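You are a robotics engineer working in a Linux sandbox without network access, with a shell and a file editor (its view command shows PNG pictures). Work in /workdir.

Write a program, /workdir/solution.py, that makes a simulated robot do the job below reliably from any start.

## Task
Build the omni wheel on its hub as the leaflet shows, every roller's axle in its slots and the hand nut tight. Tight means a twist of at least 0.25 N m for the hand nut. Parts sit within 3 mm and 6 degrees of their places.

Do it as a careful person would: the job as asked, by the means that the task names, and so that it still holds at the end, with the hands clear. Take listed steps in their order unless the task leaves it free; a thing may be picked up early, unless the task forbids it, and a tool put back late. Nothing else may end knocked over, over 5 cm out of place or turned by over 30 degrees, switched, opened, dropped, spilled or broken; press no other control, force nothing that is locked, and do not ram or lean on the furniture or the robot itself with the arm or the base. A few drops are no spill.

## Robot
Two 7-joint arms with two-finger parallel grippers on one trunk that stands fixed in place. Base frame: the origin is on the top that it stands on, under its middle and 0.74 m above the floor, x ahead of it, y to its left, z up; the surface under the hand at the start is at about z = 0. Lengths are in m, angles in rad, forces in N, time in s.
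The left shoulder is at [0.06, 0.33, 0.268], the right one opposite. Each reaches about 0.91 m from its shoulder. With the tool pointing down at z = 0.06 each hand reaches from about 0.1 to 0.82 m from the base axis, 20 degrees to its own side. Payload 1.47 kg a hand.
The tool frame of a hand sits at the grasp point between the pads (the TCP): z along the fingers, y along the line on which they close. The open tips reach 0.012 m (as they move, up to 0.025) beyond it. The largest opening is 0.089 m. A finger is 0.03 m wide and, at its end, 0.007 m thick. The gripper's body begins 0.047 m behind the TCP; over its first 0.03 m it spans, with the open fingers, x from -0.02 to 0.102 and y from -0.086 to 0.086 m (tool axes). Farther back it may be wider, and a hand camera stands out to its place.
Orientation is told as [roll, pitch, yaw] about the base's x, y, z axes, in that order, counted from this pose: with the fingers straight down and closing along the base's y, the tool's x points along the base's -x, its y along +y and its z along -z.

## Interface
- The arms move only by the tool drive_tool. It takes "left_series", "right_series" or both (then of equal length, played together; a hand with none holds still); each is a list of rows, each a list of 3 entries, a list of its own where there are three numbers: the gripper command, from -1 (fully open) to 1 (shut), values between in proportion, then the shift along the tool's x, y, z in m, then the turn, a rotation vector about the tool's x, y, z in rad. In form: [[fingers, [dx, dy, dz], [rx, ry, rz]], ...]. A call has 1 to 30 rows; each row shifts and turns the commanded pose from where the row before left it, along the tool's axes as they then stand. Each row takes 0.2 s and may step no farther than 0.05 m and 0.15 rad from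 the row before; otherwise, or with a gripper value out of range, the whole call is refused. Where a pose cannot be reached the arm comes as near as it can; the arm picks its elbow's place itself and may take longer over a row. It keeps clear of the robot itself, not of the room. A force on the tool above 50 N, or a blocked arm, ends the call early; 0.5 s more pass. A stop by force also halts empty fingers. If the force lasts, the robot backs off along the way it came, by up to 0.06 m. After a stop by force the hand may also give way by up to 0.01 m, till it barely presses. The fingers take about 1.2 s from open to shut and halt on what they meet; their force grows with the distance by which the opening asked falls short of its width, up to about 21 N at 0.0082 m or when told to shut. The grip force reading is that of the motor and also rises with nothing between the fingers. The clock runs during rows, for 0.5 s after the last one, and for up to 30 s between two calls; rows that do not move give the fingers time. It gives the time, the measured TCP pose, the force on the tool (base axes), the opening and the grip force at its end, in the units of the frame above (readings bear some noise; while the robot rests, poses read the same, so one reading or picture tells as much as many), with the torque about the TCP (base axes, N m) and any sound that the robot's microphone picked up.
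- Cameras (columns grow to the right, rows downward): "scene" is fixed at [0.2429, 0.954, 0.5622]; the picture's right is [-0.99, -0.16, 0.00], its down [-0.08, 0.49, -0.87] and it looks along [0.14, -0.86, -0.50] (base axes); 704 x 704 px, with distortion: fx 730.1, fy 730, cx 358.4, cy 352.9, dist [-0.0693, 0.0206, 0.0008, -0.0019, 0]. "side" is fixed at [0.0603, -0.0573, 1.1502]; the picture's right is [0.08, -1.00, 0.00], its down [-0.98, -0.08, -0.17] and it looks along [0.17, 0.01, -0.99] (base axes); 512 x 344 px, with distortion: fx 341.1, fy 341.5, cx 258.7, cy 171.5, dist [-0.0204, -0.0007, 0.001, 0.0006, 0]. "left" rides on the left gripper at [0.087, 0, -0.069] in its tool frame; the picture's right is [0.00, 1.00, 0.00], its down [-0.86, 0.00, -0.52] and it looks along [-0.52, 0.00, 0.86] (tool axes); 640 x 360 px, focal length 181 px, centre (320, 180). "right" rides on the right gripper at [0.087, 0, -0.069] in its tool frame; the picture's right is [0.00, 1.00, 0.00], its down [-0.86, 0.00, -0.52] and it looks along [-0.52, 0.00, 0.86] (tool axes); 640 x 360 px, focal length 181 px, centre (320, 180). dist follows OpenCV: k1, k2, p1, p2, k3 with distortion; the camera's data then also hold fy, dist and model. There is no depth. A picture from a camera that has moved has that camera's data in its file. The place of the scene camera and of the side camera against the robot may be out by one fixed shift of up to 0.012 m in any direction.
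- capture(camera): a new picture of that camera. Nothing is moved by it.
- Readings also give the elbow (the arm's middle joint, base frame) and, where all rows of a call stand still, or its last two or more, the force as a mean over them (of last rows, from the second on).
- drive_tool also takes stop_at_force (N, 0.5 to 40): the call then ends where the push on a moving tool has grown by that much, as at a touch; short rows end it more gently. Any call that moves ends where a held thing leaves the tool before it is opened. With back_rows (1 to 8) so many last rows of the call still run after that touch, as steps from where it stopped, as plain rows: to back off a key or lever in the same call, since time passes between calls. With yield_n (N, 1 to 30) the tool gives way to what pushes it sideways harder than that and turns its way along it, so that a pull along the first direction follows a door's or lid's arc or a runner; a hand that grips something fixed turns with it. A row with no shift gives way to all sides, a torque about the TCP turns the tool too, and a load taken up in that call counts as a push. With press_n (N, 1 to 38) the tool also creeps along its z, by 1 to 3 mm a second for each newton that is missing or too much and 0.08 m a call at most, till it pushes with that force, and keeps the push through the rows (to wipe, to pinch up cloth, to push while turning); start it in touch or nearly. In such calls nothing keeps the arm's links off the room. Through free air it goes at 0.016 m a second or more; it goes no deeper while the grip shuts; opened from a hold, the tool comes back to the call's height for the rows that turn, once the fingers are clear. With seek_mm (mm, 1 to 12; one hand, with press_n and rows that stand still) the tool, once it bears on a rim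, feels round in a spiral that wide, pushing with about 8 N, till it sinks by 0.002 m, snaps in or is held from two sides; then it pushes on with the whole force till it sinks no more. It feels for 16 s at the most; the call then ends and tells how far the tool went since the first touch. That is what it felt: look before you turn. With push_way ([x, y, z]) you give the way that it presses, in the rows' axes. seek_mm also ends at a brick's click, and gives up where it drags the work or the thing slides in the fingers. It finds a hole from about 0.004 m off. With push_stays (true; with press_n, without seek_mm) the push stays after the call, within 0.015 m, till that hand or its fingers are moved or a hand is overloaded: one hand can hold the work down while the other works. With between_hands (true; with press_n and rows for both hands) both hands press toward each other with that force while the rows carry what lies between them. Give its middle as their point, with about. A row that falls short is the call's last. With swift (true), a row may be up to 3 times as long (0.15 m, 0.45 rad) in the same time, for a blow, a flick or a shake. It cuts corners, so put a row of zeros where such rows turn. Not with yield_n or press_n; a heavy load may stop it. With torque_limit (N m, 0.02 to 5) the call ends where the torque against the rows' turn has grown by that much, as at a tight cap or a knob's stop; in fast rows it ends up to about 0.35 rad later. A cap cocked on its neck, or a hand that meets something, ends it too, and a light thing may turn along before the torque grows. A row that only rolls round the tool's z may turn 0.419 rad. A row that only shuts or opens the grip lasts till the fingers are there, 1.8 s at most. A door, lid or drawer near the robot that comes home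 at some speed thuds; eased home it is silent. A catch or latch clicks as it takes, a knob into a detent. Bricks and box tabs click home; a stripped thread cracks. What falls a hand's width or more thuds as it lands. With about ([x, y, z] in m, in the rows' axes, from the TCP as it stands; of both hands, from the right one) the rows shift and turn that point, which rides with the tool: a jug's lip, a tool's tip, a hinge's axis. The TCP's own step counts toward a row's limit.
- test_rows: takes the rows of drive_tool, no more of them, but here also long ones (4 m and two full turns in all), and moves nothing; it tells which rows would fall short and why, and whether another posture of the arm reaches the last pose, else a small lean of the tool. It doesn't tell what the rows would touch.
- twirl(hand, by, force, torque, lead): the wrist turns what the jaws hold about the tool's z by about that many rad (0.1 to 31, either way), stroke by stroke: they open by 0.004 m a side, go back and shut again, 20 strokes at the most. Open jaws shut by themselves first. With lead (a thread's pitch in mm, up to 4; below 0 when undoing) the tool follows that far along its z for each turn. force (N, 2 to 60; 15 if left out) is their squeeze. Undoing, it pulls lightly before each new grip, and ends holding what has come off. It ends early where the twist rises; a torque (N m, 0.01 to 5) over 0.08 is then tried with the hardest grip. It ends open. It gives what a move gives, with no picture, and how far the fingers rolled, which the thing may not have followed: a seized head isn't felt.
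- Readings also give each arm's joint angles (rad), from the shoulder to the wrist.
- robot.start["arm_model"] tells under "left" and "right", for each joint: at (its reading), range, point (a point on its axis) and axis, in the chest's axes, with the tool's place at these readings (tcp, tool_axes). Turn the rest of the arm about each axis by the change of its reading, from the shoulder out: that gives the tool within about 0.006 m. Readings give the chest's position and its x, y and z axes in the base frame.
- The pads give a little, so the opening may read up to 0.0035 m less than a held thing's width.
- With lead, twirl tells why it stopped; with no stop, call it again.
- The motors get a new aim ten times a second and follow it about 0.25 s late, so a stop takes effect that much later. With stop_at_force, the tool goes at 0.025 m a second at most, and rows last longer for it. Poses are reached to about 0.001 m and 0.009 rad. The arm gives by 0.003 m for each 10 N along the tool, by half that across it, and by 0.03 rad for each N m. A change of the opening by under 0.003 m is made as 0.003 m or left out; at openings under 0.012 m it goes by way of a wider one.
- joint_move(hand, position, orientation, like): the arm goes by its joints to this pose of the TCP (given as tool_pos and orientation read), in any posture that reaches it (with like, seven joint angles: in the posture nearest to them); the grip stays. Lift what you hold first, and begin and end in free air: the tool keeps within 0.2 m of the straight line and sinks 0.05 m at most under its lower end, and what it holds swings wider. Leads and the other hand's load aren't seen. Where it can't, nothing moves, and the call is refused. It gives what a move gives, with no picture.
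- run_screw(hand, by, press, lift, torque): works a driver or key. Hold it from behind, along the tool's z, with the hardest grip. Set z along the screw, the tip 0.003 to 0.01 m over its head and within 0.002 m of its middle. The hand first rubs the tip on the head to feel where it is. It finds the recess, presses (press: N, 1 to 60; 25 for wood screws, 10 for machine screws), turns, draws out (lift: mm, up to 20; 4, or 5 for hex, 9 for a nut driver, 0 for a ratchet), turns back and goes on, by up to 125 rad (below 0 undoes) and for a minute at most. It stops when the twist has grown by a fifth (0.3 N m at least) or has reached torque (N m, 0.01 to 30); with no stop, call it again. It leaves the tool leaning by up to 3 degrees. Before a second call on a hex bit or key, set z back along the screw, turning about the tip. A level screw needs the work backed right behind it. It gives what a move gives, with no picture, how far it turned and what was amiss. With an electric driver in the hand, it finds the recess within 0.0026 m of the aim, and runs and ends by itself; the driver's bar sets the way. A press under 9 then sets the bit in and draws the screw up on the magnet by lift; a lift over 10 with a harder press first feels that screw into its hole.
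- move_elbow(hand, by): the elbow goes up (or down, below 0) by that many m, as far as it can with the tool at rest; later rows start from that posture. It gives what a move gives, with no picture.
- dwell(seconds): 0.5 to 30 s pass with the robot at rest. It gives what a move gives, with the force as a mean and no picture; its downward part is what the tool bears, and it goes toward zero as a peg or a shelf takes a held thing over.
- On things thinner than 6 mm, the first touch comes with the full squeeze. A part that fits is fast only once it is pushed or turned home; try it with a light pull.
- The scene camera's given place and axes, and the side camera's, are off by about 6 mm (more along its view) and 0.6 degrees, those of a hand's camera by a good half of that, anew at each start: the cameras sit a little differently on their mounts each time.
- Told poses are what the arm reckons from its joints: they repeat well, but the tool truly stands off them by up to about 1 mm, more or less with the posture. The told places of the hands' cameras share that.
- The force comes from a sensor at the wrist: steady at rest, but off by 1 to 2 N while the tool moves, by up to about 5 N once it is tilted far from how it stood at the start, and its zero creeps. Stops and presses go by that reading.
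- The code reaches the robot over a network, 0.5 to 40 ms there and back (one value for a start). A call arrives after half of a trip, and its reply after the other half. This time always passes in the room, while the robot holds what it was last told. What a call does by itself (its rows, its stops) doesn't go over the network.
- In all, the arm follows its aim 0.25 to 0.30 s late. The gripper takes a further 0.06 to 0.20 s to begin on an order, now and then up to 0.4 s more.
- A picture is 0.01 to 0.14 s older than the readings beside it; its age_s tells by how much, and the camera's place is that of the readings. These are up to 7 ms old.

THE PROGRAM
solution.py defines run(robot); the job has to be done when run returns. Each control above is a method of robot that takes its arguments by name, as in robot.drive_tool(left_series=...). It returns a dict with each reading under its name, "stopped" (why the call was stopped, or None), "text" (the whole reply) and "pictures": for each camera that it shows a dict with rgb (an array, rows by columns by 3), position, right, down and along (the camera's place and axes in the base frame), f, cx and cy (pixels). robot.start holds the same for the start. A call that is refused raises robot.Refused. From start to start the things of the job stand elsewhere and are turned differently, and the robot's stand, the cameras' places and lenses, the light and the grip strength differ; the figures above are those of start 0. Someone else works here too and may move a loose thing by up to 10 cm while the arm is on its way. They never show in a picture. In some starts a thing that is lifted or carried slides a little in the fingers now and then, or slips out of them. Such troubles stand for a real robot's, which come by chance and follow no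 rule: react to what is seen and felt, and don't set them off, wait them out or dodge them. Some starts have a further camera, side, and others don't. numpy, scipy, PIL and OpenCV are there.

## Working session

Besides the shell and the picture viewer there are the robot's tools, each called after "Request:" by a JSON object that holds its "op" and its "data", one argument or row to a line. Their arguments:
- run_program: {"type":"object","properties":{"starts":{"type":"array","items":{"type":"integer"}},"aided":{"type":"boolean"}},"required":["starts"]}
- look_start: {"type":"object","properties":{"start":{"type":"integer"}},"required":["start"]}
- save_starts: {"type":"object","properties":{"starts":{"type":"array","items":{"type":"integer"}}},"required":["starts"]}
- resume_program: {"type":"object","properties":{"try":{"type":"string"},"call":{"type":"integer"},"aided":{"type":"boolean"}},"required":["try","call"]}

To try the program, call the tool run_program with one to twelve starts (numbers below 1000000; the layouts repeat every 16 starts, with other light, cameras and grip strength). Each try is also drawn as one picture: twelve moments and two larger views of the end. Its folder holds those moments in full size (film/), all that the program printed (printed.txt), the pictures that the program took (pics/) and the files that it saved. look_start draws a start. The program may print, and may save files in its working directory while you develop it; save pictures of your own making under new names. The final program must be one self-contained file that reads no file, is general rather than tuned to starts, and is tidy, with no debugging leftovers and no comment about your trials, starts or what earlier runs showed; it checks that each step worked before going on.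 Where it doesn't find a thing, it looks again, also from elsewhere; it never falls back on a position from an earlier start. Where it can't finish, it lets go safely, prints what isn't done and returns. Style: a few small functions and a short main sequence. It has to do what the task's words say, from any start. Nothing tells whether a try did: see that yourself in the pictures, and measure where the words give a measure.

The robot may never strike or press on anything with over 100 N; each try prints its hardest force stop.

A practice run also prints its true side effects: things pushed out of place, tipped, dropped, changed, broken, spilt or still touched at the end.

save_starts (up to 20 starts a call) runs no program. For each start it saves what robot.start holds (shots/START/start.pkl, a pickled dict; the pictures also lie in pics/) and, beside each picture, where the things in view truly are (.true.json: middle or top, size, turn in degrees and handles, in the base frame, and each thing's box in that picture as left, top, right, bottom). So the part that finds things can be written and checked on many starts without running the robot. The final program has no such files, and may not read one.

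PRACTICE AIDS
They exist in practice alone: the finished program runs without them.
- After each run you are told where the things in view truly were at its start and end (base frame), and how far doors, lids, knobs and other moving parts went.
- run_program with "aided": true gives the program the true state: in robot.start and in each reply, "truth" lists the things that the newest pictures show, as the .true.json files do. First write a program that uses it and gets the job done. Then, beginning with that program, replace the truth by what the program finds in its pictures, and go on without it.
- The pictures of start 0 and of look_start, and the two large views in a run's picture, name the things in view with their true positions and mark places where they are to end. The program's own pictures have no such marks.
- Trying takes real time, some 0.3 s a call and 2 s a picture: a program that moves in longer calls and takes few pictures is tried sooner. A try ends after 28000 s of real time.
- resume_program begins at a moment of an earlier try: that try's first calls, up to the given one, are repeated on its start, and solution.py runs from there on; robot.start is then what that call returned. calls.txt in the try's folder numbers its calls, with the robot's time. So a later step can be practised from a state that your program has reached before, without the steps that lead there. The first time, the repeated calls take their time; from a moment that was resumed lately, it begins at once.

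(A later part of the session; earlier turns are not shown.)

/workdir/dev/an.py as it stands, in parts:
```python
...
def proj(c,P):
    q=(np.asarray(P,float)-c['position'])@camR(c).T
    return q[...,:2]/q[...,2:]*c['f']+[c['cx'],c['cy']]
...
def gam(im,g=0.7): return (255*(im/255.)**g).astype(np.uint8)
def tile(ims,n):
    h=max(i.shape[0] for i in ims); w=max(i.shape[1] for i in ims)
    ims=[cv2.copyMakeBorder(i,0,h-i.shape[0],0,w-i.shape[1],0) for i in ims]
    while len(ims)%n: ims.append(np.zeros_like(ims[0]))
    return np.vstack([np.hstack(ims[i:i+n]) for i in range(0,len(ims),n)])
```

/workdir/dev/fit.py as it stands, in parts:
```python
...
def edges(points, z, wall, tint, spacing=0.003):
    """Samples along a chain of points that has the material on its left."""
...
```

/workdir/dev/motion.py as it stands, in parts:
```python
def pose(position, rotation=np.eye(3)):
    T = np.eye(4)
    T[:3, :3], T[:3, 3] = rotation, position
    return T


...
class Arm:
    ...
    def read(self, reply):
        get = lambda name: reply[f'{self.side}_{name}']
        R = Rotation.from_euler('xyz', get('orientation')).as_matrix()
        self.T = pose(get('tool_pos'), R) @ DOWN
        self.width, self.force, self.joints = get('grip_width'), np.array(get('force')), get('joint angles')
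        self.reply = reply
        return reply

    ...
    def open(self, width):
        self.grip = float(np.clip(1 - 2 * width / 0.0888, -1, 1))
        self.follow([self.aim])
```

View /workdir/v/a.png

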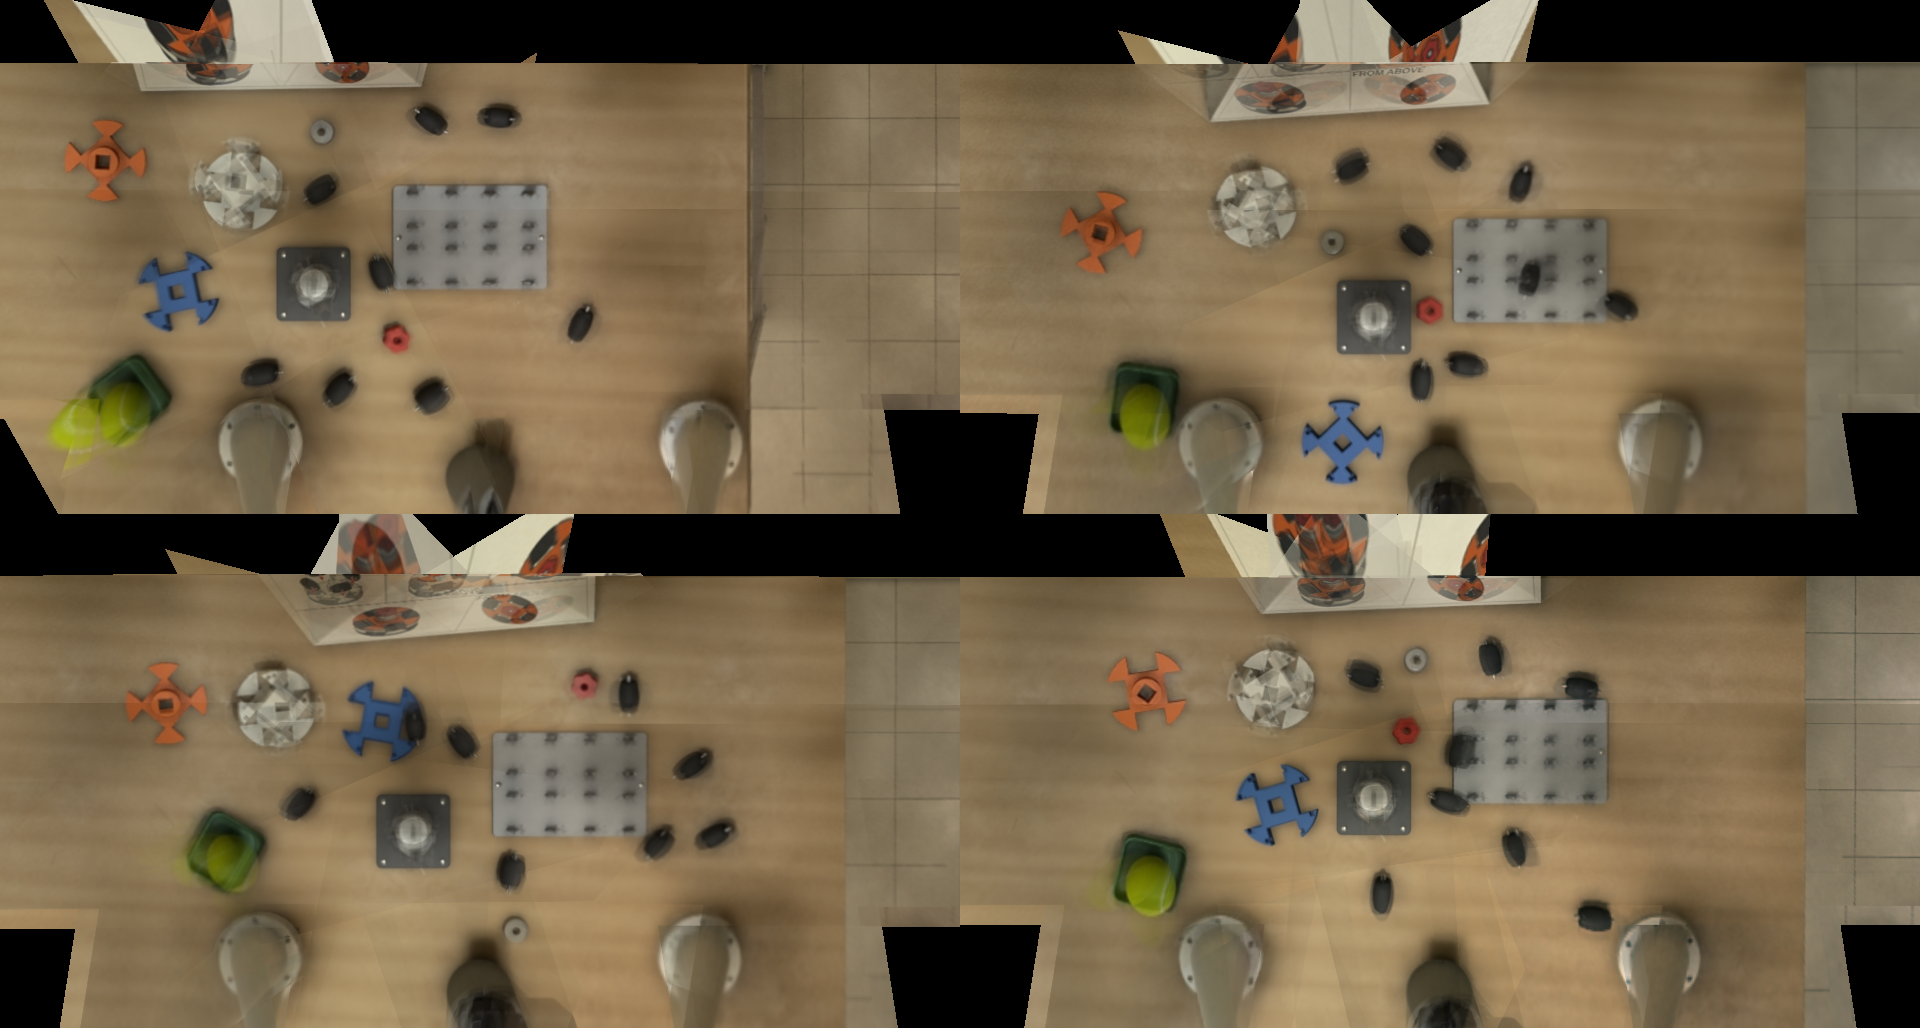

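```bash
cd /workdir
cat > dev/head.py <<'E'
"""Builds the omni wheel: spider, four rollers, double spider, four rollers, top spider, washer, hand nut."""
from dataclasses import dataclass
from itertools import product

import cv2
import numpy as np
from numpy import pi
from numpy.linalg import inv, norm
from scipy.spatial.transform import Rotation

UP = np.array([0.0, 0.0, 1.0])
DOWN = np.diag([-1.0, 1.0, -1.0, 1.0])


class Unfinished(Exception):
    """The job cannot be carried on."""


# ---------------------------------------------------------------- poses

def pose(position, rotation=np.eye(3)):
    T = np.eye(4)
    T[:3, :3], T[:3, 3] = rotation, position
    return T


def turn(vector):
    return Rotation.from_rotvec(vector).as_matrix()


def shift(x=0.0, y=0.0, z=0.0):
    return pose([x, y, z])


def spin(x=0.0, y=0.0, z=0.0):
    return pose([0, 0, 0], turn([x, y, z]))


def flat(x, y, z=0.0, yaw=0.0):
    return shift(x, y, z) @ spin(z=yaw)


def twist(v):
    return pose(v[:3], turn(v[3:]))


def untwist(T):
    return np.r_[T[:3, 3], Rotation.from_matrix(T[:3, :3]).as_rotvec()]


def carry(T, points):
    return np.asarray(points) @ T[:3, :3].T + T[:3, 3]


def heading(T):
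    return np.arctan2(T[1, 0], T[0, 0])


def wrap(angle, period=2 * pi):
    return (angle + period / 2) % period - period / 2


def apart(A, B):
    return norm(A[:2, 3] - B[:2, 3])

E
cat > dev/shapes.py <<'E'

# ---------------------------------------------------------------- what the things look like

def arc(radius, start=0.0, end=2 * pi, n=73):
    a = np.linspace(start, end, n)
    return np.c_[radius * np.cos(a), radius * np.sin(a)]


def box(x, y):
    return np.array([(x, -y), (x, y), (-x, y), (-x, -y), (x, -y)])


def cross_plate(phase):
    """A spider's plate: a disc with four windows."""
    corner = np.arcsin(0.02265 / 0.0606)
    quarter = np.vstack([(0.029, -0.02265), (0.029, 0.02265), arc(0.0606, corner, pi / 2 - corner, 16)])
    ring = np.vstack([quarter @ turn([0, 0, phase + k * pi / 2])[:2, :2].T for k in range(4)])
    return np.vstack([ring, ring[:1]])


def resample(chain, n):
    along = np.r_[0, np.cumsum(norm(np.diff(chain[:, :2], axis=0), axis=1))]
    at = lambda s: np.array([np.interp(s, along, column) for column in chain.T]).T
    s = (np.arange(n) + 0.5) * along[-1] / n
    ahead = (at(s + along[-1] * 1e-4) - at(s - along[-1] * 1e-4))[:, :2]
    return at(s), ahead / norm(ahead, axis=1)[:, None]


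def rim(chain, z, wall, n):
    """Edge samples (place, outward normal, wall height) of a face that lies left of the chain."""
    xy, ahead = resample(chain, n)
    return np.c_[xy, np.full(n, z), ahead[:, 1], -ahead[:, 0], np.zeros(n), np.full(n, wall)]


def spider_rim(phase, z, wall):
    E = rim(cross_plate(phase), z, wall, 200)
    return E[abs(norm(E[:, :2], axis=1) - 0.0523) > 0.0035]


def slab(chain, z, step=0.004):
    """Points all over a level face."""
    size = abs(chain).max()
    grid = np.mgrid[-size:size:step, -size:size:step].reshape(2, -1).T
    inside = [cv2.pointPolygonTest(chain.astype(np.float32), tuple(p), False) > 0 for p in grid]
    xy = np.vstack([grid[inside], resample(chain, int(8 * size / step) + 8)[0]])
    return np.c_[xy, np.full(len(xy), z)]


def girth(s):
    return np.sqrt(0.0616 ** 2 - s ** 2) - 0.0471


def lathe(stations, radii, n):
    return np.vstack([np.c_[np.full(n, s), arc(r, n=n)] for s, r in zip(stations, radii)])


@dataclass(eq=False)
class Kind:
    name: str
    colour: tuple          # bounds of log brightness, red over green and green over blue, against the table
    tint: tuple            # the mix of red, green and blue in which it stands out
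    footprint: np.ndarray
    level: float           # the footprint's height
    period: float          # the turn after which it looks the same
    rim: np.ndarray
    solid: np.ndarray


def grey(darkest, lightest):
    return (darkest, -0.30, -0.42), (lightest, -0.05, -0.10)


BORE = box(0.0104, 0.0104)[::-1]
STATIONS = np.linspace(-0.021, 0.021, 11)
BARREL = lathe(STATIONS, girth(STATIONS), 61)
LOBES = arc(1.0) * (0.0182 + 0.0013 * np.cos(np.linspace(0, 12 * pi, 73)))[:, None]
FORKS = [slab(box(0.002, 0.007), 0.026) + (x, y, 0) for x in (-0.068, -0.0165, 0.0165, 0.068)
         for y in (-0.0855, -0.0285, 0.0285, 0.0855)]
SHEET = np.array([(0.193 * k, y, 0.265 * k) for k in np.linspace(0, 1, 34) for y in np.linspace(-0.215, 0.215, 44)])

HUB = Kind('hub', grey(-2, -0.18), (-1, 0, 0), box(0.055, 0.055), 0.008, pi / 2,
           rim(box(0.055, 0.055), 0.0, 0.0, 140),
           np.vstack([slab(box(0.055, 0.055), 0.008), slab(arc(0.03), 0.036), slab(box(0.01, 0.01), 0.084),
                      slab(arc(0.005), 0.103)]))
LOWER = Kind('lower spider', ((-2, -2, -2), (2, -0.3, -0.45)), (-0.4, 0, 0.7), cross_plate(0), 0.007, pi / 2,
             np.vstack([spider_rim(0, 0.009, 0.009), rim(BORE, 0.009, 0.009, 24)]), slab(cross_plate(0), 0.009))
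DOUBLE = Kind('double spider', grey(0.1, 2), (0, 0, 0.6), cross_plate(pi / 4), 0.026, pi / 2,
              np.vstack([spider_rim(pi / 4, 0.026, 0.009), rim(BORE, 0.026, 0.026, 24)]),
              np.vstack([slab(cross_plate(pi / 4), 0.026), slab(cross_plate(0), 0.004)]))
TOP = Kind('top spider', ((-2, 0.22, 0.08), (2, 2, 1.2)), (1, 0, -0.7), cross_plate(pi / 4), 0.004, pi / 2,
           np.vstack([spider_rim(pi / 4, 0.004, 0.004), rim(BORE, 0.015, 0.015, 24)]),
           np.vstack([slab(cross_plate(pi / 4), 0.004), slab(arc(0.0213), 0.015)]))
ROLLER = Kind('roller', grey(-3, -0.5), (-1, 0, 0),
              np.vstack([np.c_[STATIONS, -girth(STATIONS)], np.c_[-STATIONS, girth(STATIONS)]]), 0.016, pi, None,
              np.vstack([lathe(STATIONS, girth(STATIONS), 17), lathe([-0.029, 0.029], [0.0025] * 2, 5)]))
WASHER = Kind('washer', ((-0.6, -0.3, -0.45), (2, -0.04, -0.04)), (-0.6, 0, 1), arc(0.018), 0.007, 0.0,
              np.vstack([rim(arc(0.018), 0.009, 0.009, 48), rim(arc(0.0057)[::-1], 0.009, 0.009, 12)]),
              slab(arc(0.018), 0.009))
NUT = Kind('hand nut', ((-2, 0.25, -0.5), (2, 2, 0.12)), (1.5, -1.5, 0), arc(0.0182), 0.012, pi / 3,
           rim(LOBES, 0.018, 0.018, 60), slab(LOBES, 0.018))
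RACK = Kind('rack', grey(-0.5, 0.4), (-1, 0, 1), box(0.0785, 0.116), 0.004, pi,
            rim(box(0.0785, 0.116), 0.004, 0.004, 160), np.vstack([slab(box(0.0785, 0.116), 0.004, 0.006), *FORKS]))
BALL = Kind('ball', ((-2, -1, 0.9), (2, 0.1, 5)), None, arc(0.033), 0.037, 0.0, None,
            np.vstack([slab(arc(0.036), 0.07), slab(arc(0.072), 0.02)]))
LEAFLET = Kind('leaflet', grey(0.0, 2), None, box(0.006, 0.21) + (0.006, 0), 0.005, 2 * pi, None, SHEET)
WOOD = (-0.9, -0.09, -0.15), (0.6, 0.12, 0.2)


@dataclass(eq=False)
class Thing:
    kind: Kind
    T: np.ndarray

    def points(self):
        return carry(self.T, self.kind.solid)


def tip_reach(width):
    """How far the finger tips stand beyond the TCP at this opening."""
    return np.interp(width, [0, 0.015, 0.029, 0.04, 0.057, 0.07, 0.0888],
                     [0.0244, 0.025, 0.0248, 0.0242, 0.0218, 0.0187, 0.0122])


def hand_boxes(width):
    """One half of the hand as boxes (x, x, y, y, z, z) in the tool frame."""
    y, z = width / 2, tip_reach(width)
    return np.array([(-0.015, 0.015, y, y + 0.0072, z - 0.02, z),
                     (-0.015, 0.015, y, y + 0.010, z - 0.04, z - 0.018),
                     (-0.015, 0.015, y - 0.002, y + 0.019, z - 0.06, z - 0.035),
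                     (-0.015, 0.015, y - 0.002, y + 0.031, z - 0.075, z - 0.053),
                     (-0.015, 0.015, 0.0, y + 0.044, -0.08, z - 0.066),
                     (-0.022, 0.022, 0.0, 0.055, -0.1, -0.047),
                     (0.0, 0.104, 0.0, 0.022, -0.1, -0.047)])

E
cat > dev/vision.py <<'E'

# ---------------------------------------------------------------- seeing

TABLE = np.mgrid[0:0.52:0.01, -0.6:0.6:0.01, 0:1].reshape(3, 1, -1).transpose(1, 2, 0)


class View:
    """A picture of a hand's camera, with its colours taken against those of the table."""

    def __init__(self, picture, arm):
        self.arm = arm
        self.told = pose(picture['position'], np.array([picture[k] for k in ('right', 'down', 'along')]).T)
        self.f, self.centre = picture['f'], np.array([picture['cx'], picture['cy']]) - 0.5
        rgb = cv2.GaussianBlur(picture['rgb'].astype(np.float32), (0, 0), 0.6) + 4
        self.free = np.pad(np.ones(np.subtract(rgb.shape[:2], 6), np.float32), 3)
        for b, side in product(hand_boxes(arm.width)[:-1], (1, -1)):
            self.hide(carry(arm.T, list(product(b[:2], side * b[2:4], b[4:]))))
        uv = self.project(TABLE)
        self.rgb = rgb / np.median(sample(rgb, uv)[sample(self.free, uv) > 0.99], axis=0)
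        log = np.log(self.rgb)
        self.tones = np.dstack([log.mean(axis=2), log[..., 0] - log[..., 1], log[..., 1] - log[..., 2]])

    @property
    def T(self):
        return self.told @ self.arm.mount

    def project(self, points):
        q = carry(inv(self.T), points)
        return np.where(q[..., 2:] > 1e-3, q[..., :2] / np.maximum(q[..., 2:], 1e-3) * self.f + self.centre, -1e3)

    def hide(self, points):
        """Takes what lies behind these points out of the picture."""
        uv = self.project(points[carry(inv(self.T), points)[:, 2] > 0.005])
        if len(uv) > 2:
            hull = cv2.convexHull(np.round(uv).astype(np.int32))
            cv2.fillConvexPoly(self.free, hull, 0)
            cv2.polylines(self.free, [hull], True, 0, 4)

    def shows(self, colour):
        return (cv2.inRange(self.tones, *map(np.float32, colour)) > 0).astype(np.float32)


def sample(image, uv, mode=cv2.INTER_LINEAR):
    return cv2.remap(image, uv.astype(np.float32), None, mode)


def from_above(views, colours, grid):
    """For each colour, the share of the views that show it at the grid's points; near, steep views count most."""
    shares, total = 0.0, 1e-3
    for view in views:
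        uv, ray = view.project(grid), view.T[:3, 3] - grid
        weight = sample(view.free, uv) * ray[..., 2] ** 4 / norm(ray, axis=2) ** 6
        shares = shares + weight * np.array([sample(view.shows(colour), uv) for colour in colours])
        total = total + weight
    return (shares / total).astype(np.float32)


def stencils(kind, yaw, step):
    """Averaging kernels for a footprint and for a band round it."""
    n = int(norm(kind.footprint, axis=1).max() / step) + 8
    corners = kind.footprint @ turn([0, 0, yaw])[:2, :2].T / step + n
    inside = cv2.fillPoly(np.zeros((2 * n + 1,) * 2, np.uint8), [np.int32(corners[:, ::-1] * 16)], 1, shift=4)
    distance = cv2.distanceTransform(1 - inside, cv2.DIST_L2, 5)
    band = (distance > 1) & (distance <= 5)
    return np.float32(inside / inside.sum()), np.float32(band / band.sum())


def candidates(kind, views, centre=(0.33, 0.0), half=(0.34, 0.7), step=0.002):
    """Poses, best first, where the views show the footprint in the kind's colour with some table round it."""
    corner = np.subtract(centre, half)
    x, y = np.mgrid[0:2 * half[0]:step, 0:2 * half[1]:step] + corner[:, None, None]
    own, wood = from_above(views, [kind.colour, WOOD], np.dstack([x, y, np.full_like(x, kind.level)]))
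    yaws = np.arange(-0.2, 0.2, 0.02) if kind is LEAFLET else np.arange(0, kind.period or 0.1, pi / 24)
    scores = []
    for yaw in yaws:
        inside, band = stencils(kind, yaw, step)
        scores.append(cv2.filter2D(own, -1, inside - band, borderType=cv2.BORDER_CONSTANT)
                      + 0.1 * cv2.filter2D(wood, -1, band, borderType=cv2.BORDER_CONSTANT))
    best, which = np.max(scores, axis=0), np.argmax(scores, axis=0)
    peaks = np.argwhere((best >= cv2.dilate(best, np.ones((11, 11)))) & (best > 0.3))
    found = [(best[i, j], flat(x[i, j], y[i, j], 0.0145 * (kind is ROLLER), yaws[which[i, j]])) for i, j in peaks]
    return sorted(found, key=lambda pair: -pair[0])


def outline(kind, T, view):
    """Points of the thing that make edges in the picture, and the edges' outward normals there."""
    if kind is ROLLER:
        P = carry(T, BARREL)
        uv = view.project(P)
        hull = cv2.convexHull(uv.astype(np.float32), returnPoints=False)[:, 0]
        if len(hull) < 3:
            return P[:1], np.array([[1.0, 0.0]])
        points, ahead = resample(np.c_[uv, P][np.r_[hull, hull[0]]], 80)
        return points[:, 2:], ahead[:, ::-1] * (1, -1)
    P, N = carry(T, kind.rim[:, :3]), kind.rim[:, 3:6] @ T[:3, :3].T
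    foot = P - kind.rim[:, 6:] * T[:3, 2]
    uv = view.project(P)
    ahead = view.project(P + 1e-4 * np.cross(T[:3, 2], N)) - uv
    n = ahead[:, ::-1] * (-1, 1) / np.maximum(norm(ahead, axis=1), 1e-9)[:, None]
    wall = np.sum((view.project(foot) - uv) * n, axis=1)
    distinct = (wall < 0.7) | (wall > 3)
    return np.vstack([P[distinct], foot[wall > 3]]), np.vstack([n[distinct], n[wall > 3]])


def measure(kind, T, view, span):
    """How many pixels the nearest edge lies outside each point of the outline, and how clear that edge is."""
    P, n = outline(kind, T, view)
    uv = view.project(P)
    steps = np.arange(-span - 0.75, span + 0.76, 0.25)
    across = uv[:, None] + steps[:, None] * n[:, None]
    profile = sample(view.rgb, across, cv2.INTER_CUBIC) @ kind.tint
    slope = profile[:, :-4] - profile[:, 4:]
    peaks = slope[:, 1:-1] * (slope[:, 1:-1] >= np.maximum(slope[:, :-2], slope[:, 2:]))
    k = np.argmax(peaks * np.exp(-0.5 * (steps[3:-3] / span) ** 2), axis=1)
    rows = np.arange(len(k))
    a, b, c = (slope[rows, k + j] for j in range(3))
    offset = steps[3:-3][k] + 0.125 * (a - c) / np.minimum(a - 2 * b + c, -1e-6)
    seen = sample(view.free, uv[None])[0] > 0.99
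    return P[seen], n[seen], offset[seen], np.clip(peaks[rows, k] / 0.06 - 0.25, 0, 1)[seen]


def fit(kind, T, views, slack, spans=(5, 3, 2, 1.5, 1.5), mount_slack=(1e-9,) * 6):
    """Lays the outline on the pictures' edges. Gives the pose and the share of the outline that has an edge.

    With a mount_slack, the place of the camera on its hand is corrected as well."""
    prior, moved = np.diag(1 / np.square(np.r_[slack, mount_slack] + 1e-9)), np.zeros(12)
    for span in spans:
        rows = []
        for view in views:
            P, n, offset, clarity = measure(kind, T, view, span)
            q = carry(inv(view.T), P)
            g = view.f / q[:, 2:] * np.c_[n, -np.sum(n * q[:, :2], axis=1) / q[:, 2]]
            h = g @ view.T[:3, :3].T @ T[:3, :3]
            rows.append(np.c_[offset, clarity, h, np.cross(carry(inv(T), P), h), -g, -np.cross(q, g)])
        rows, step = np.vstack(rows), np.zeros(12)
        if len(rows) < 12:
            return T, 0.0
        offset, clarity, J = rows[:, 0], rows[:, 1], rows[:, 2:]
        for _ in range(6):
            weighted = J.T * 4 * clarity / (1 + ((offset - J @ step) / (0.3 * span)) ** 2)
            step = np.linalg.solve(weighted @ J + prior, weighted @ offset - prior @ moved)
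        moved += step
        T = T @ twist(step[:6])
        views[0].arm.mount = views[0].arm.mount @ twist(step[6:])
    return T, np.mean(clarity * (abs(offset - J @ step) < 0.8))

E
cat > dev/off.py <<'E'
import pickle, glob, time
for f in ('head','shapes','vision'): exec(open(f'/workdir/dev/{f}.py').read())
exec(open('/workdir/dev/an.py').read())
np.set_printoptions(suppress=True, precision=2, linewidth=200)
class Stub: pass
def load(s):
    S, tr = pickle.load(open(glob.glob(f'/workdir/runs/0*_start{s}/shots.pkl')[0], 'rb'))
    arms = {k: Stub() for k in ('left', 'right')}; V = []
    for k, a in arms.items(): a.mount = np.eye(4); a.side = k; a.width=.0888
    for tag, side, T, pic, j in S:
        arms[side].T = T; v = View(pic, arms[side]); v.tag = tag; v.raw = pic['rgb']; V.append(v)
    u = {}
    for t in tr: u[t['name'], round(t['centre'][0], 2) if 'roller' in t['name'] else 0, round(t['centre'][1], 2) if 'roller' in t['name'] else 0] = t
    return arms, V, list(u.values())
def draw(view, things, k=3, centre=None, half=80):
    im=gam(view.raw[...,::-1]).copy(); im[view.free<.5]=(im[view.free<.5]*.7+[0,50,0]).astype(np.uint8)
    UV=[view.project(outline(kd,T,view)[0]) for kd,T in things]
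    m=(np.vstack(UV).mean(0) if centre is None else np.array(centre)).astype(int); m=np.clip(m,0,[640,360])
    im=cv2.copyMakeBorder(im,400,400,400,400,0)[m[1]+400-half:m[1]+400+half,m[0]+400-half:m[0]+400+half]
    im=cv2.resize(im,None,fx=k,fy=k,interpolation=cv2.INTER_CUBIC)
    for uv,c in zip(UV,[(0,0,255),(0,255,255),(255,0,255),(255,255,0)]*5):
        for q in (uv-m+half+.5)*k-.5:
            if abs(q).max()<5000: cv2.circle(im,tuple((q*16).astype(int)),16,c,-1,cv2.LINE_AA,4)
    return im
E
cat > /tmp/a.py <<'E'
exec(open('dev/off.py').read())
S=pickle.load(open('runs/005_start0/shots.pkl','rb')); ims=[]
for i in (3,5,7,9):
    a=Stub(); a.mount=np.eye(4); a.T=pose(S[i][1],S[i][2]); a.width=S[i][6]; v=View(S[i][3],a); v.raw=S[i][3]['rgb']
    im=gam(v.raw[...,::-1],.6).copy(); c,_=cv2.findContours((v.free>.5).astype(np.uint8),cv2.RETR_LIST,cv2.CHAIN_APPROX_NONE); cv2.drawContours(im,c,-1,(0,0,255),1); ims.append(cv2.resize(im[150:,120:520],None,fx=2,fy=2))
    o=S[i-1]; im=cv2.resize(gam(o[3]['rgb'][80:230,240:470,::-1],.6),None,fx=3,fy=3,interpolation=cv2.INTER_CUBIC)
    for b,sd in product(hand_boxes(a.width),(1,-1)):
        uv=(proj(o[3],carry(a.T,list(product(b[:2],sd*b[2:4],b[4:]))))-[240,80])*3
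        cv2.polylines(im,[cv2.convexHull(uv.astype(np.int32))],True,(0,0,255),1)
    ims.append(im)
cv2.imwrite('v/a.png',tile(ims,2))
E
python /tmp/a.py
```

```text
(no output)
```

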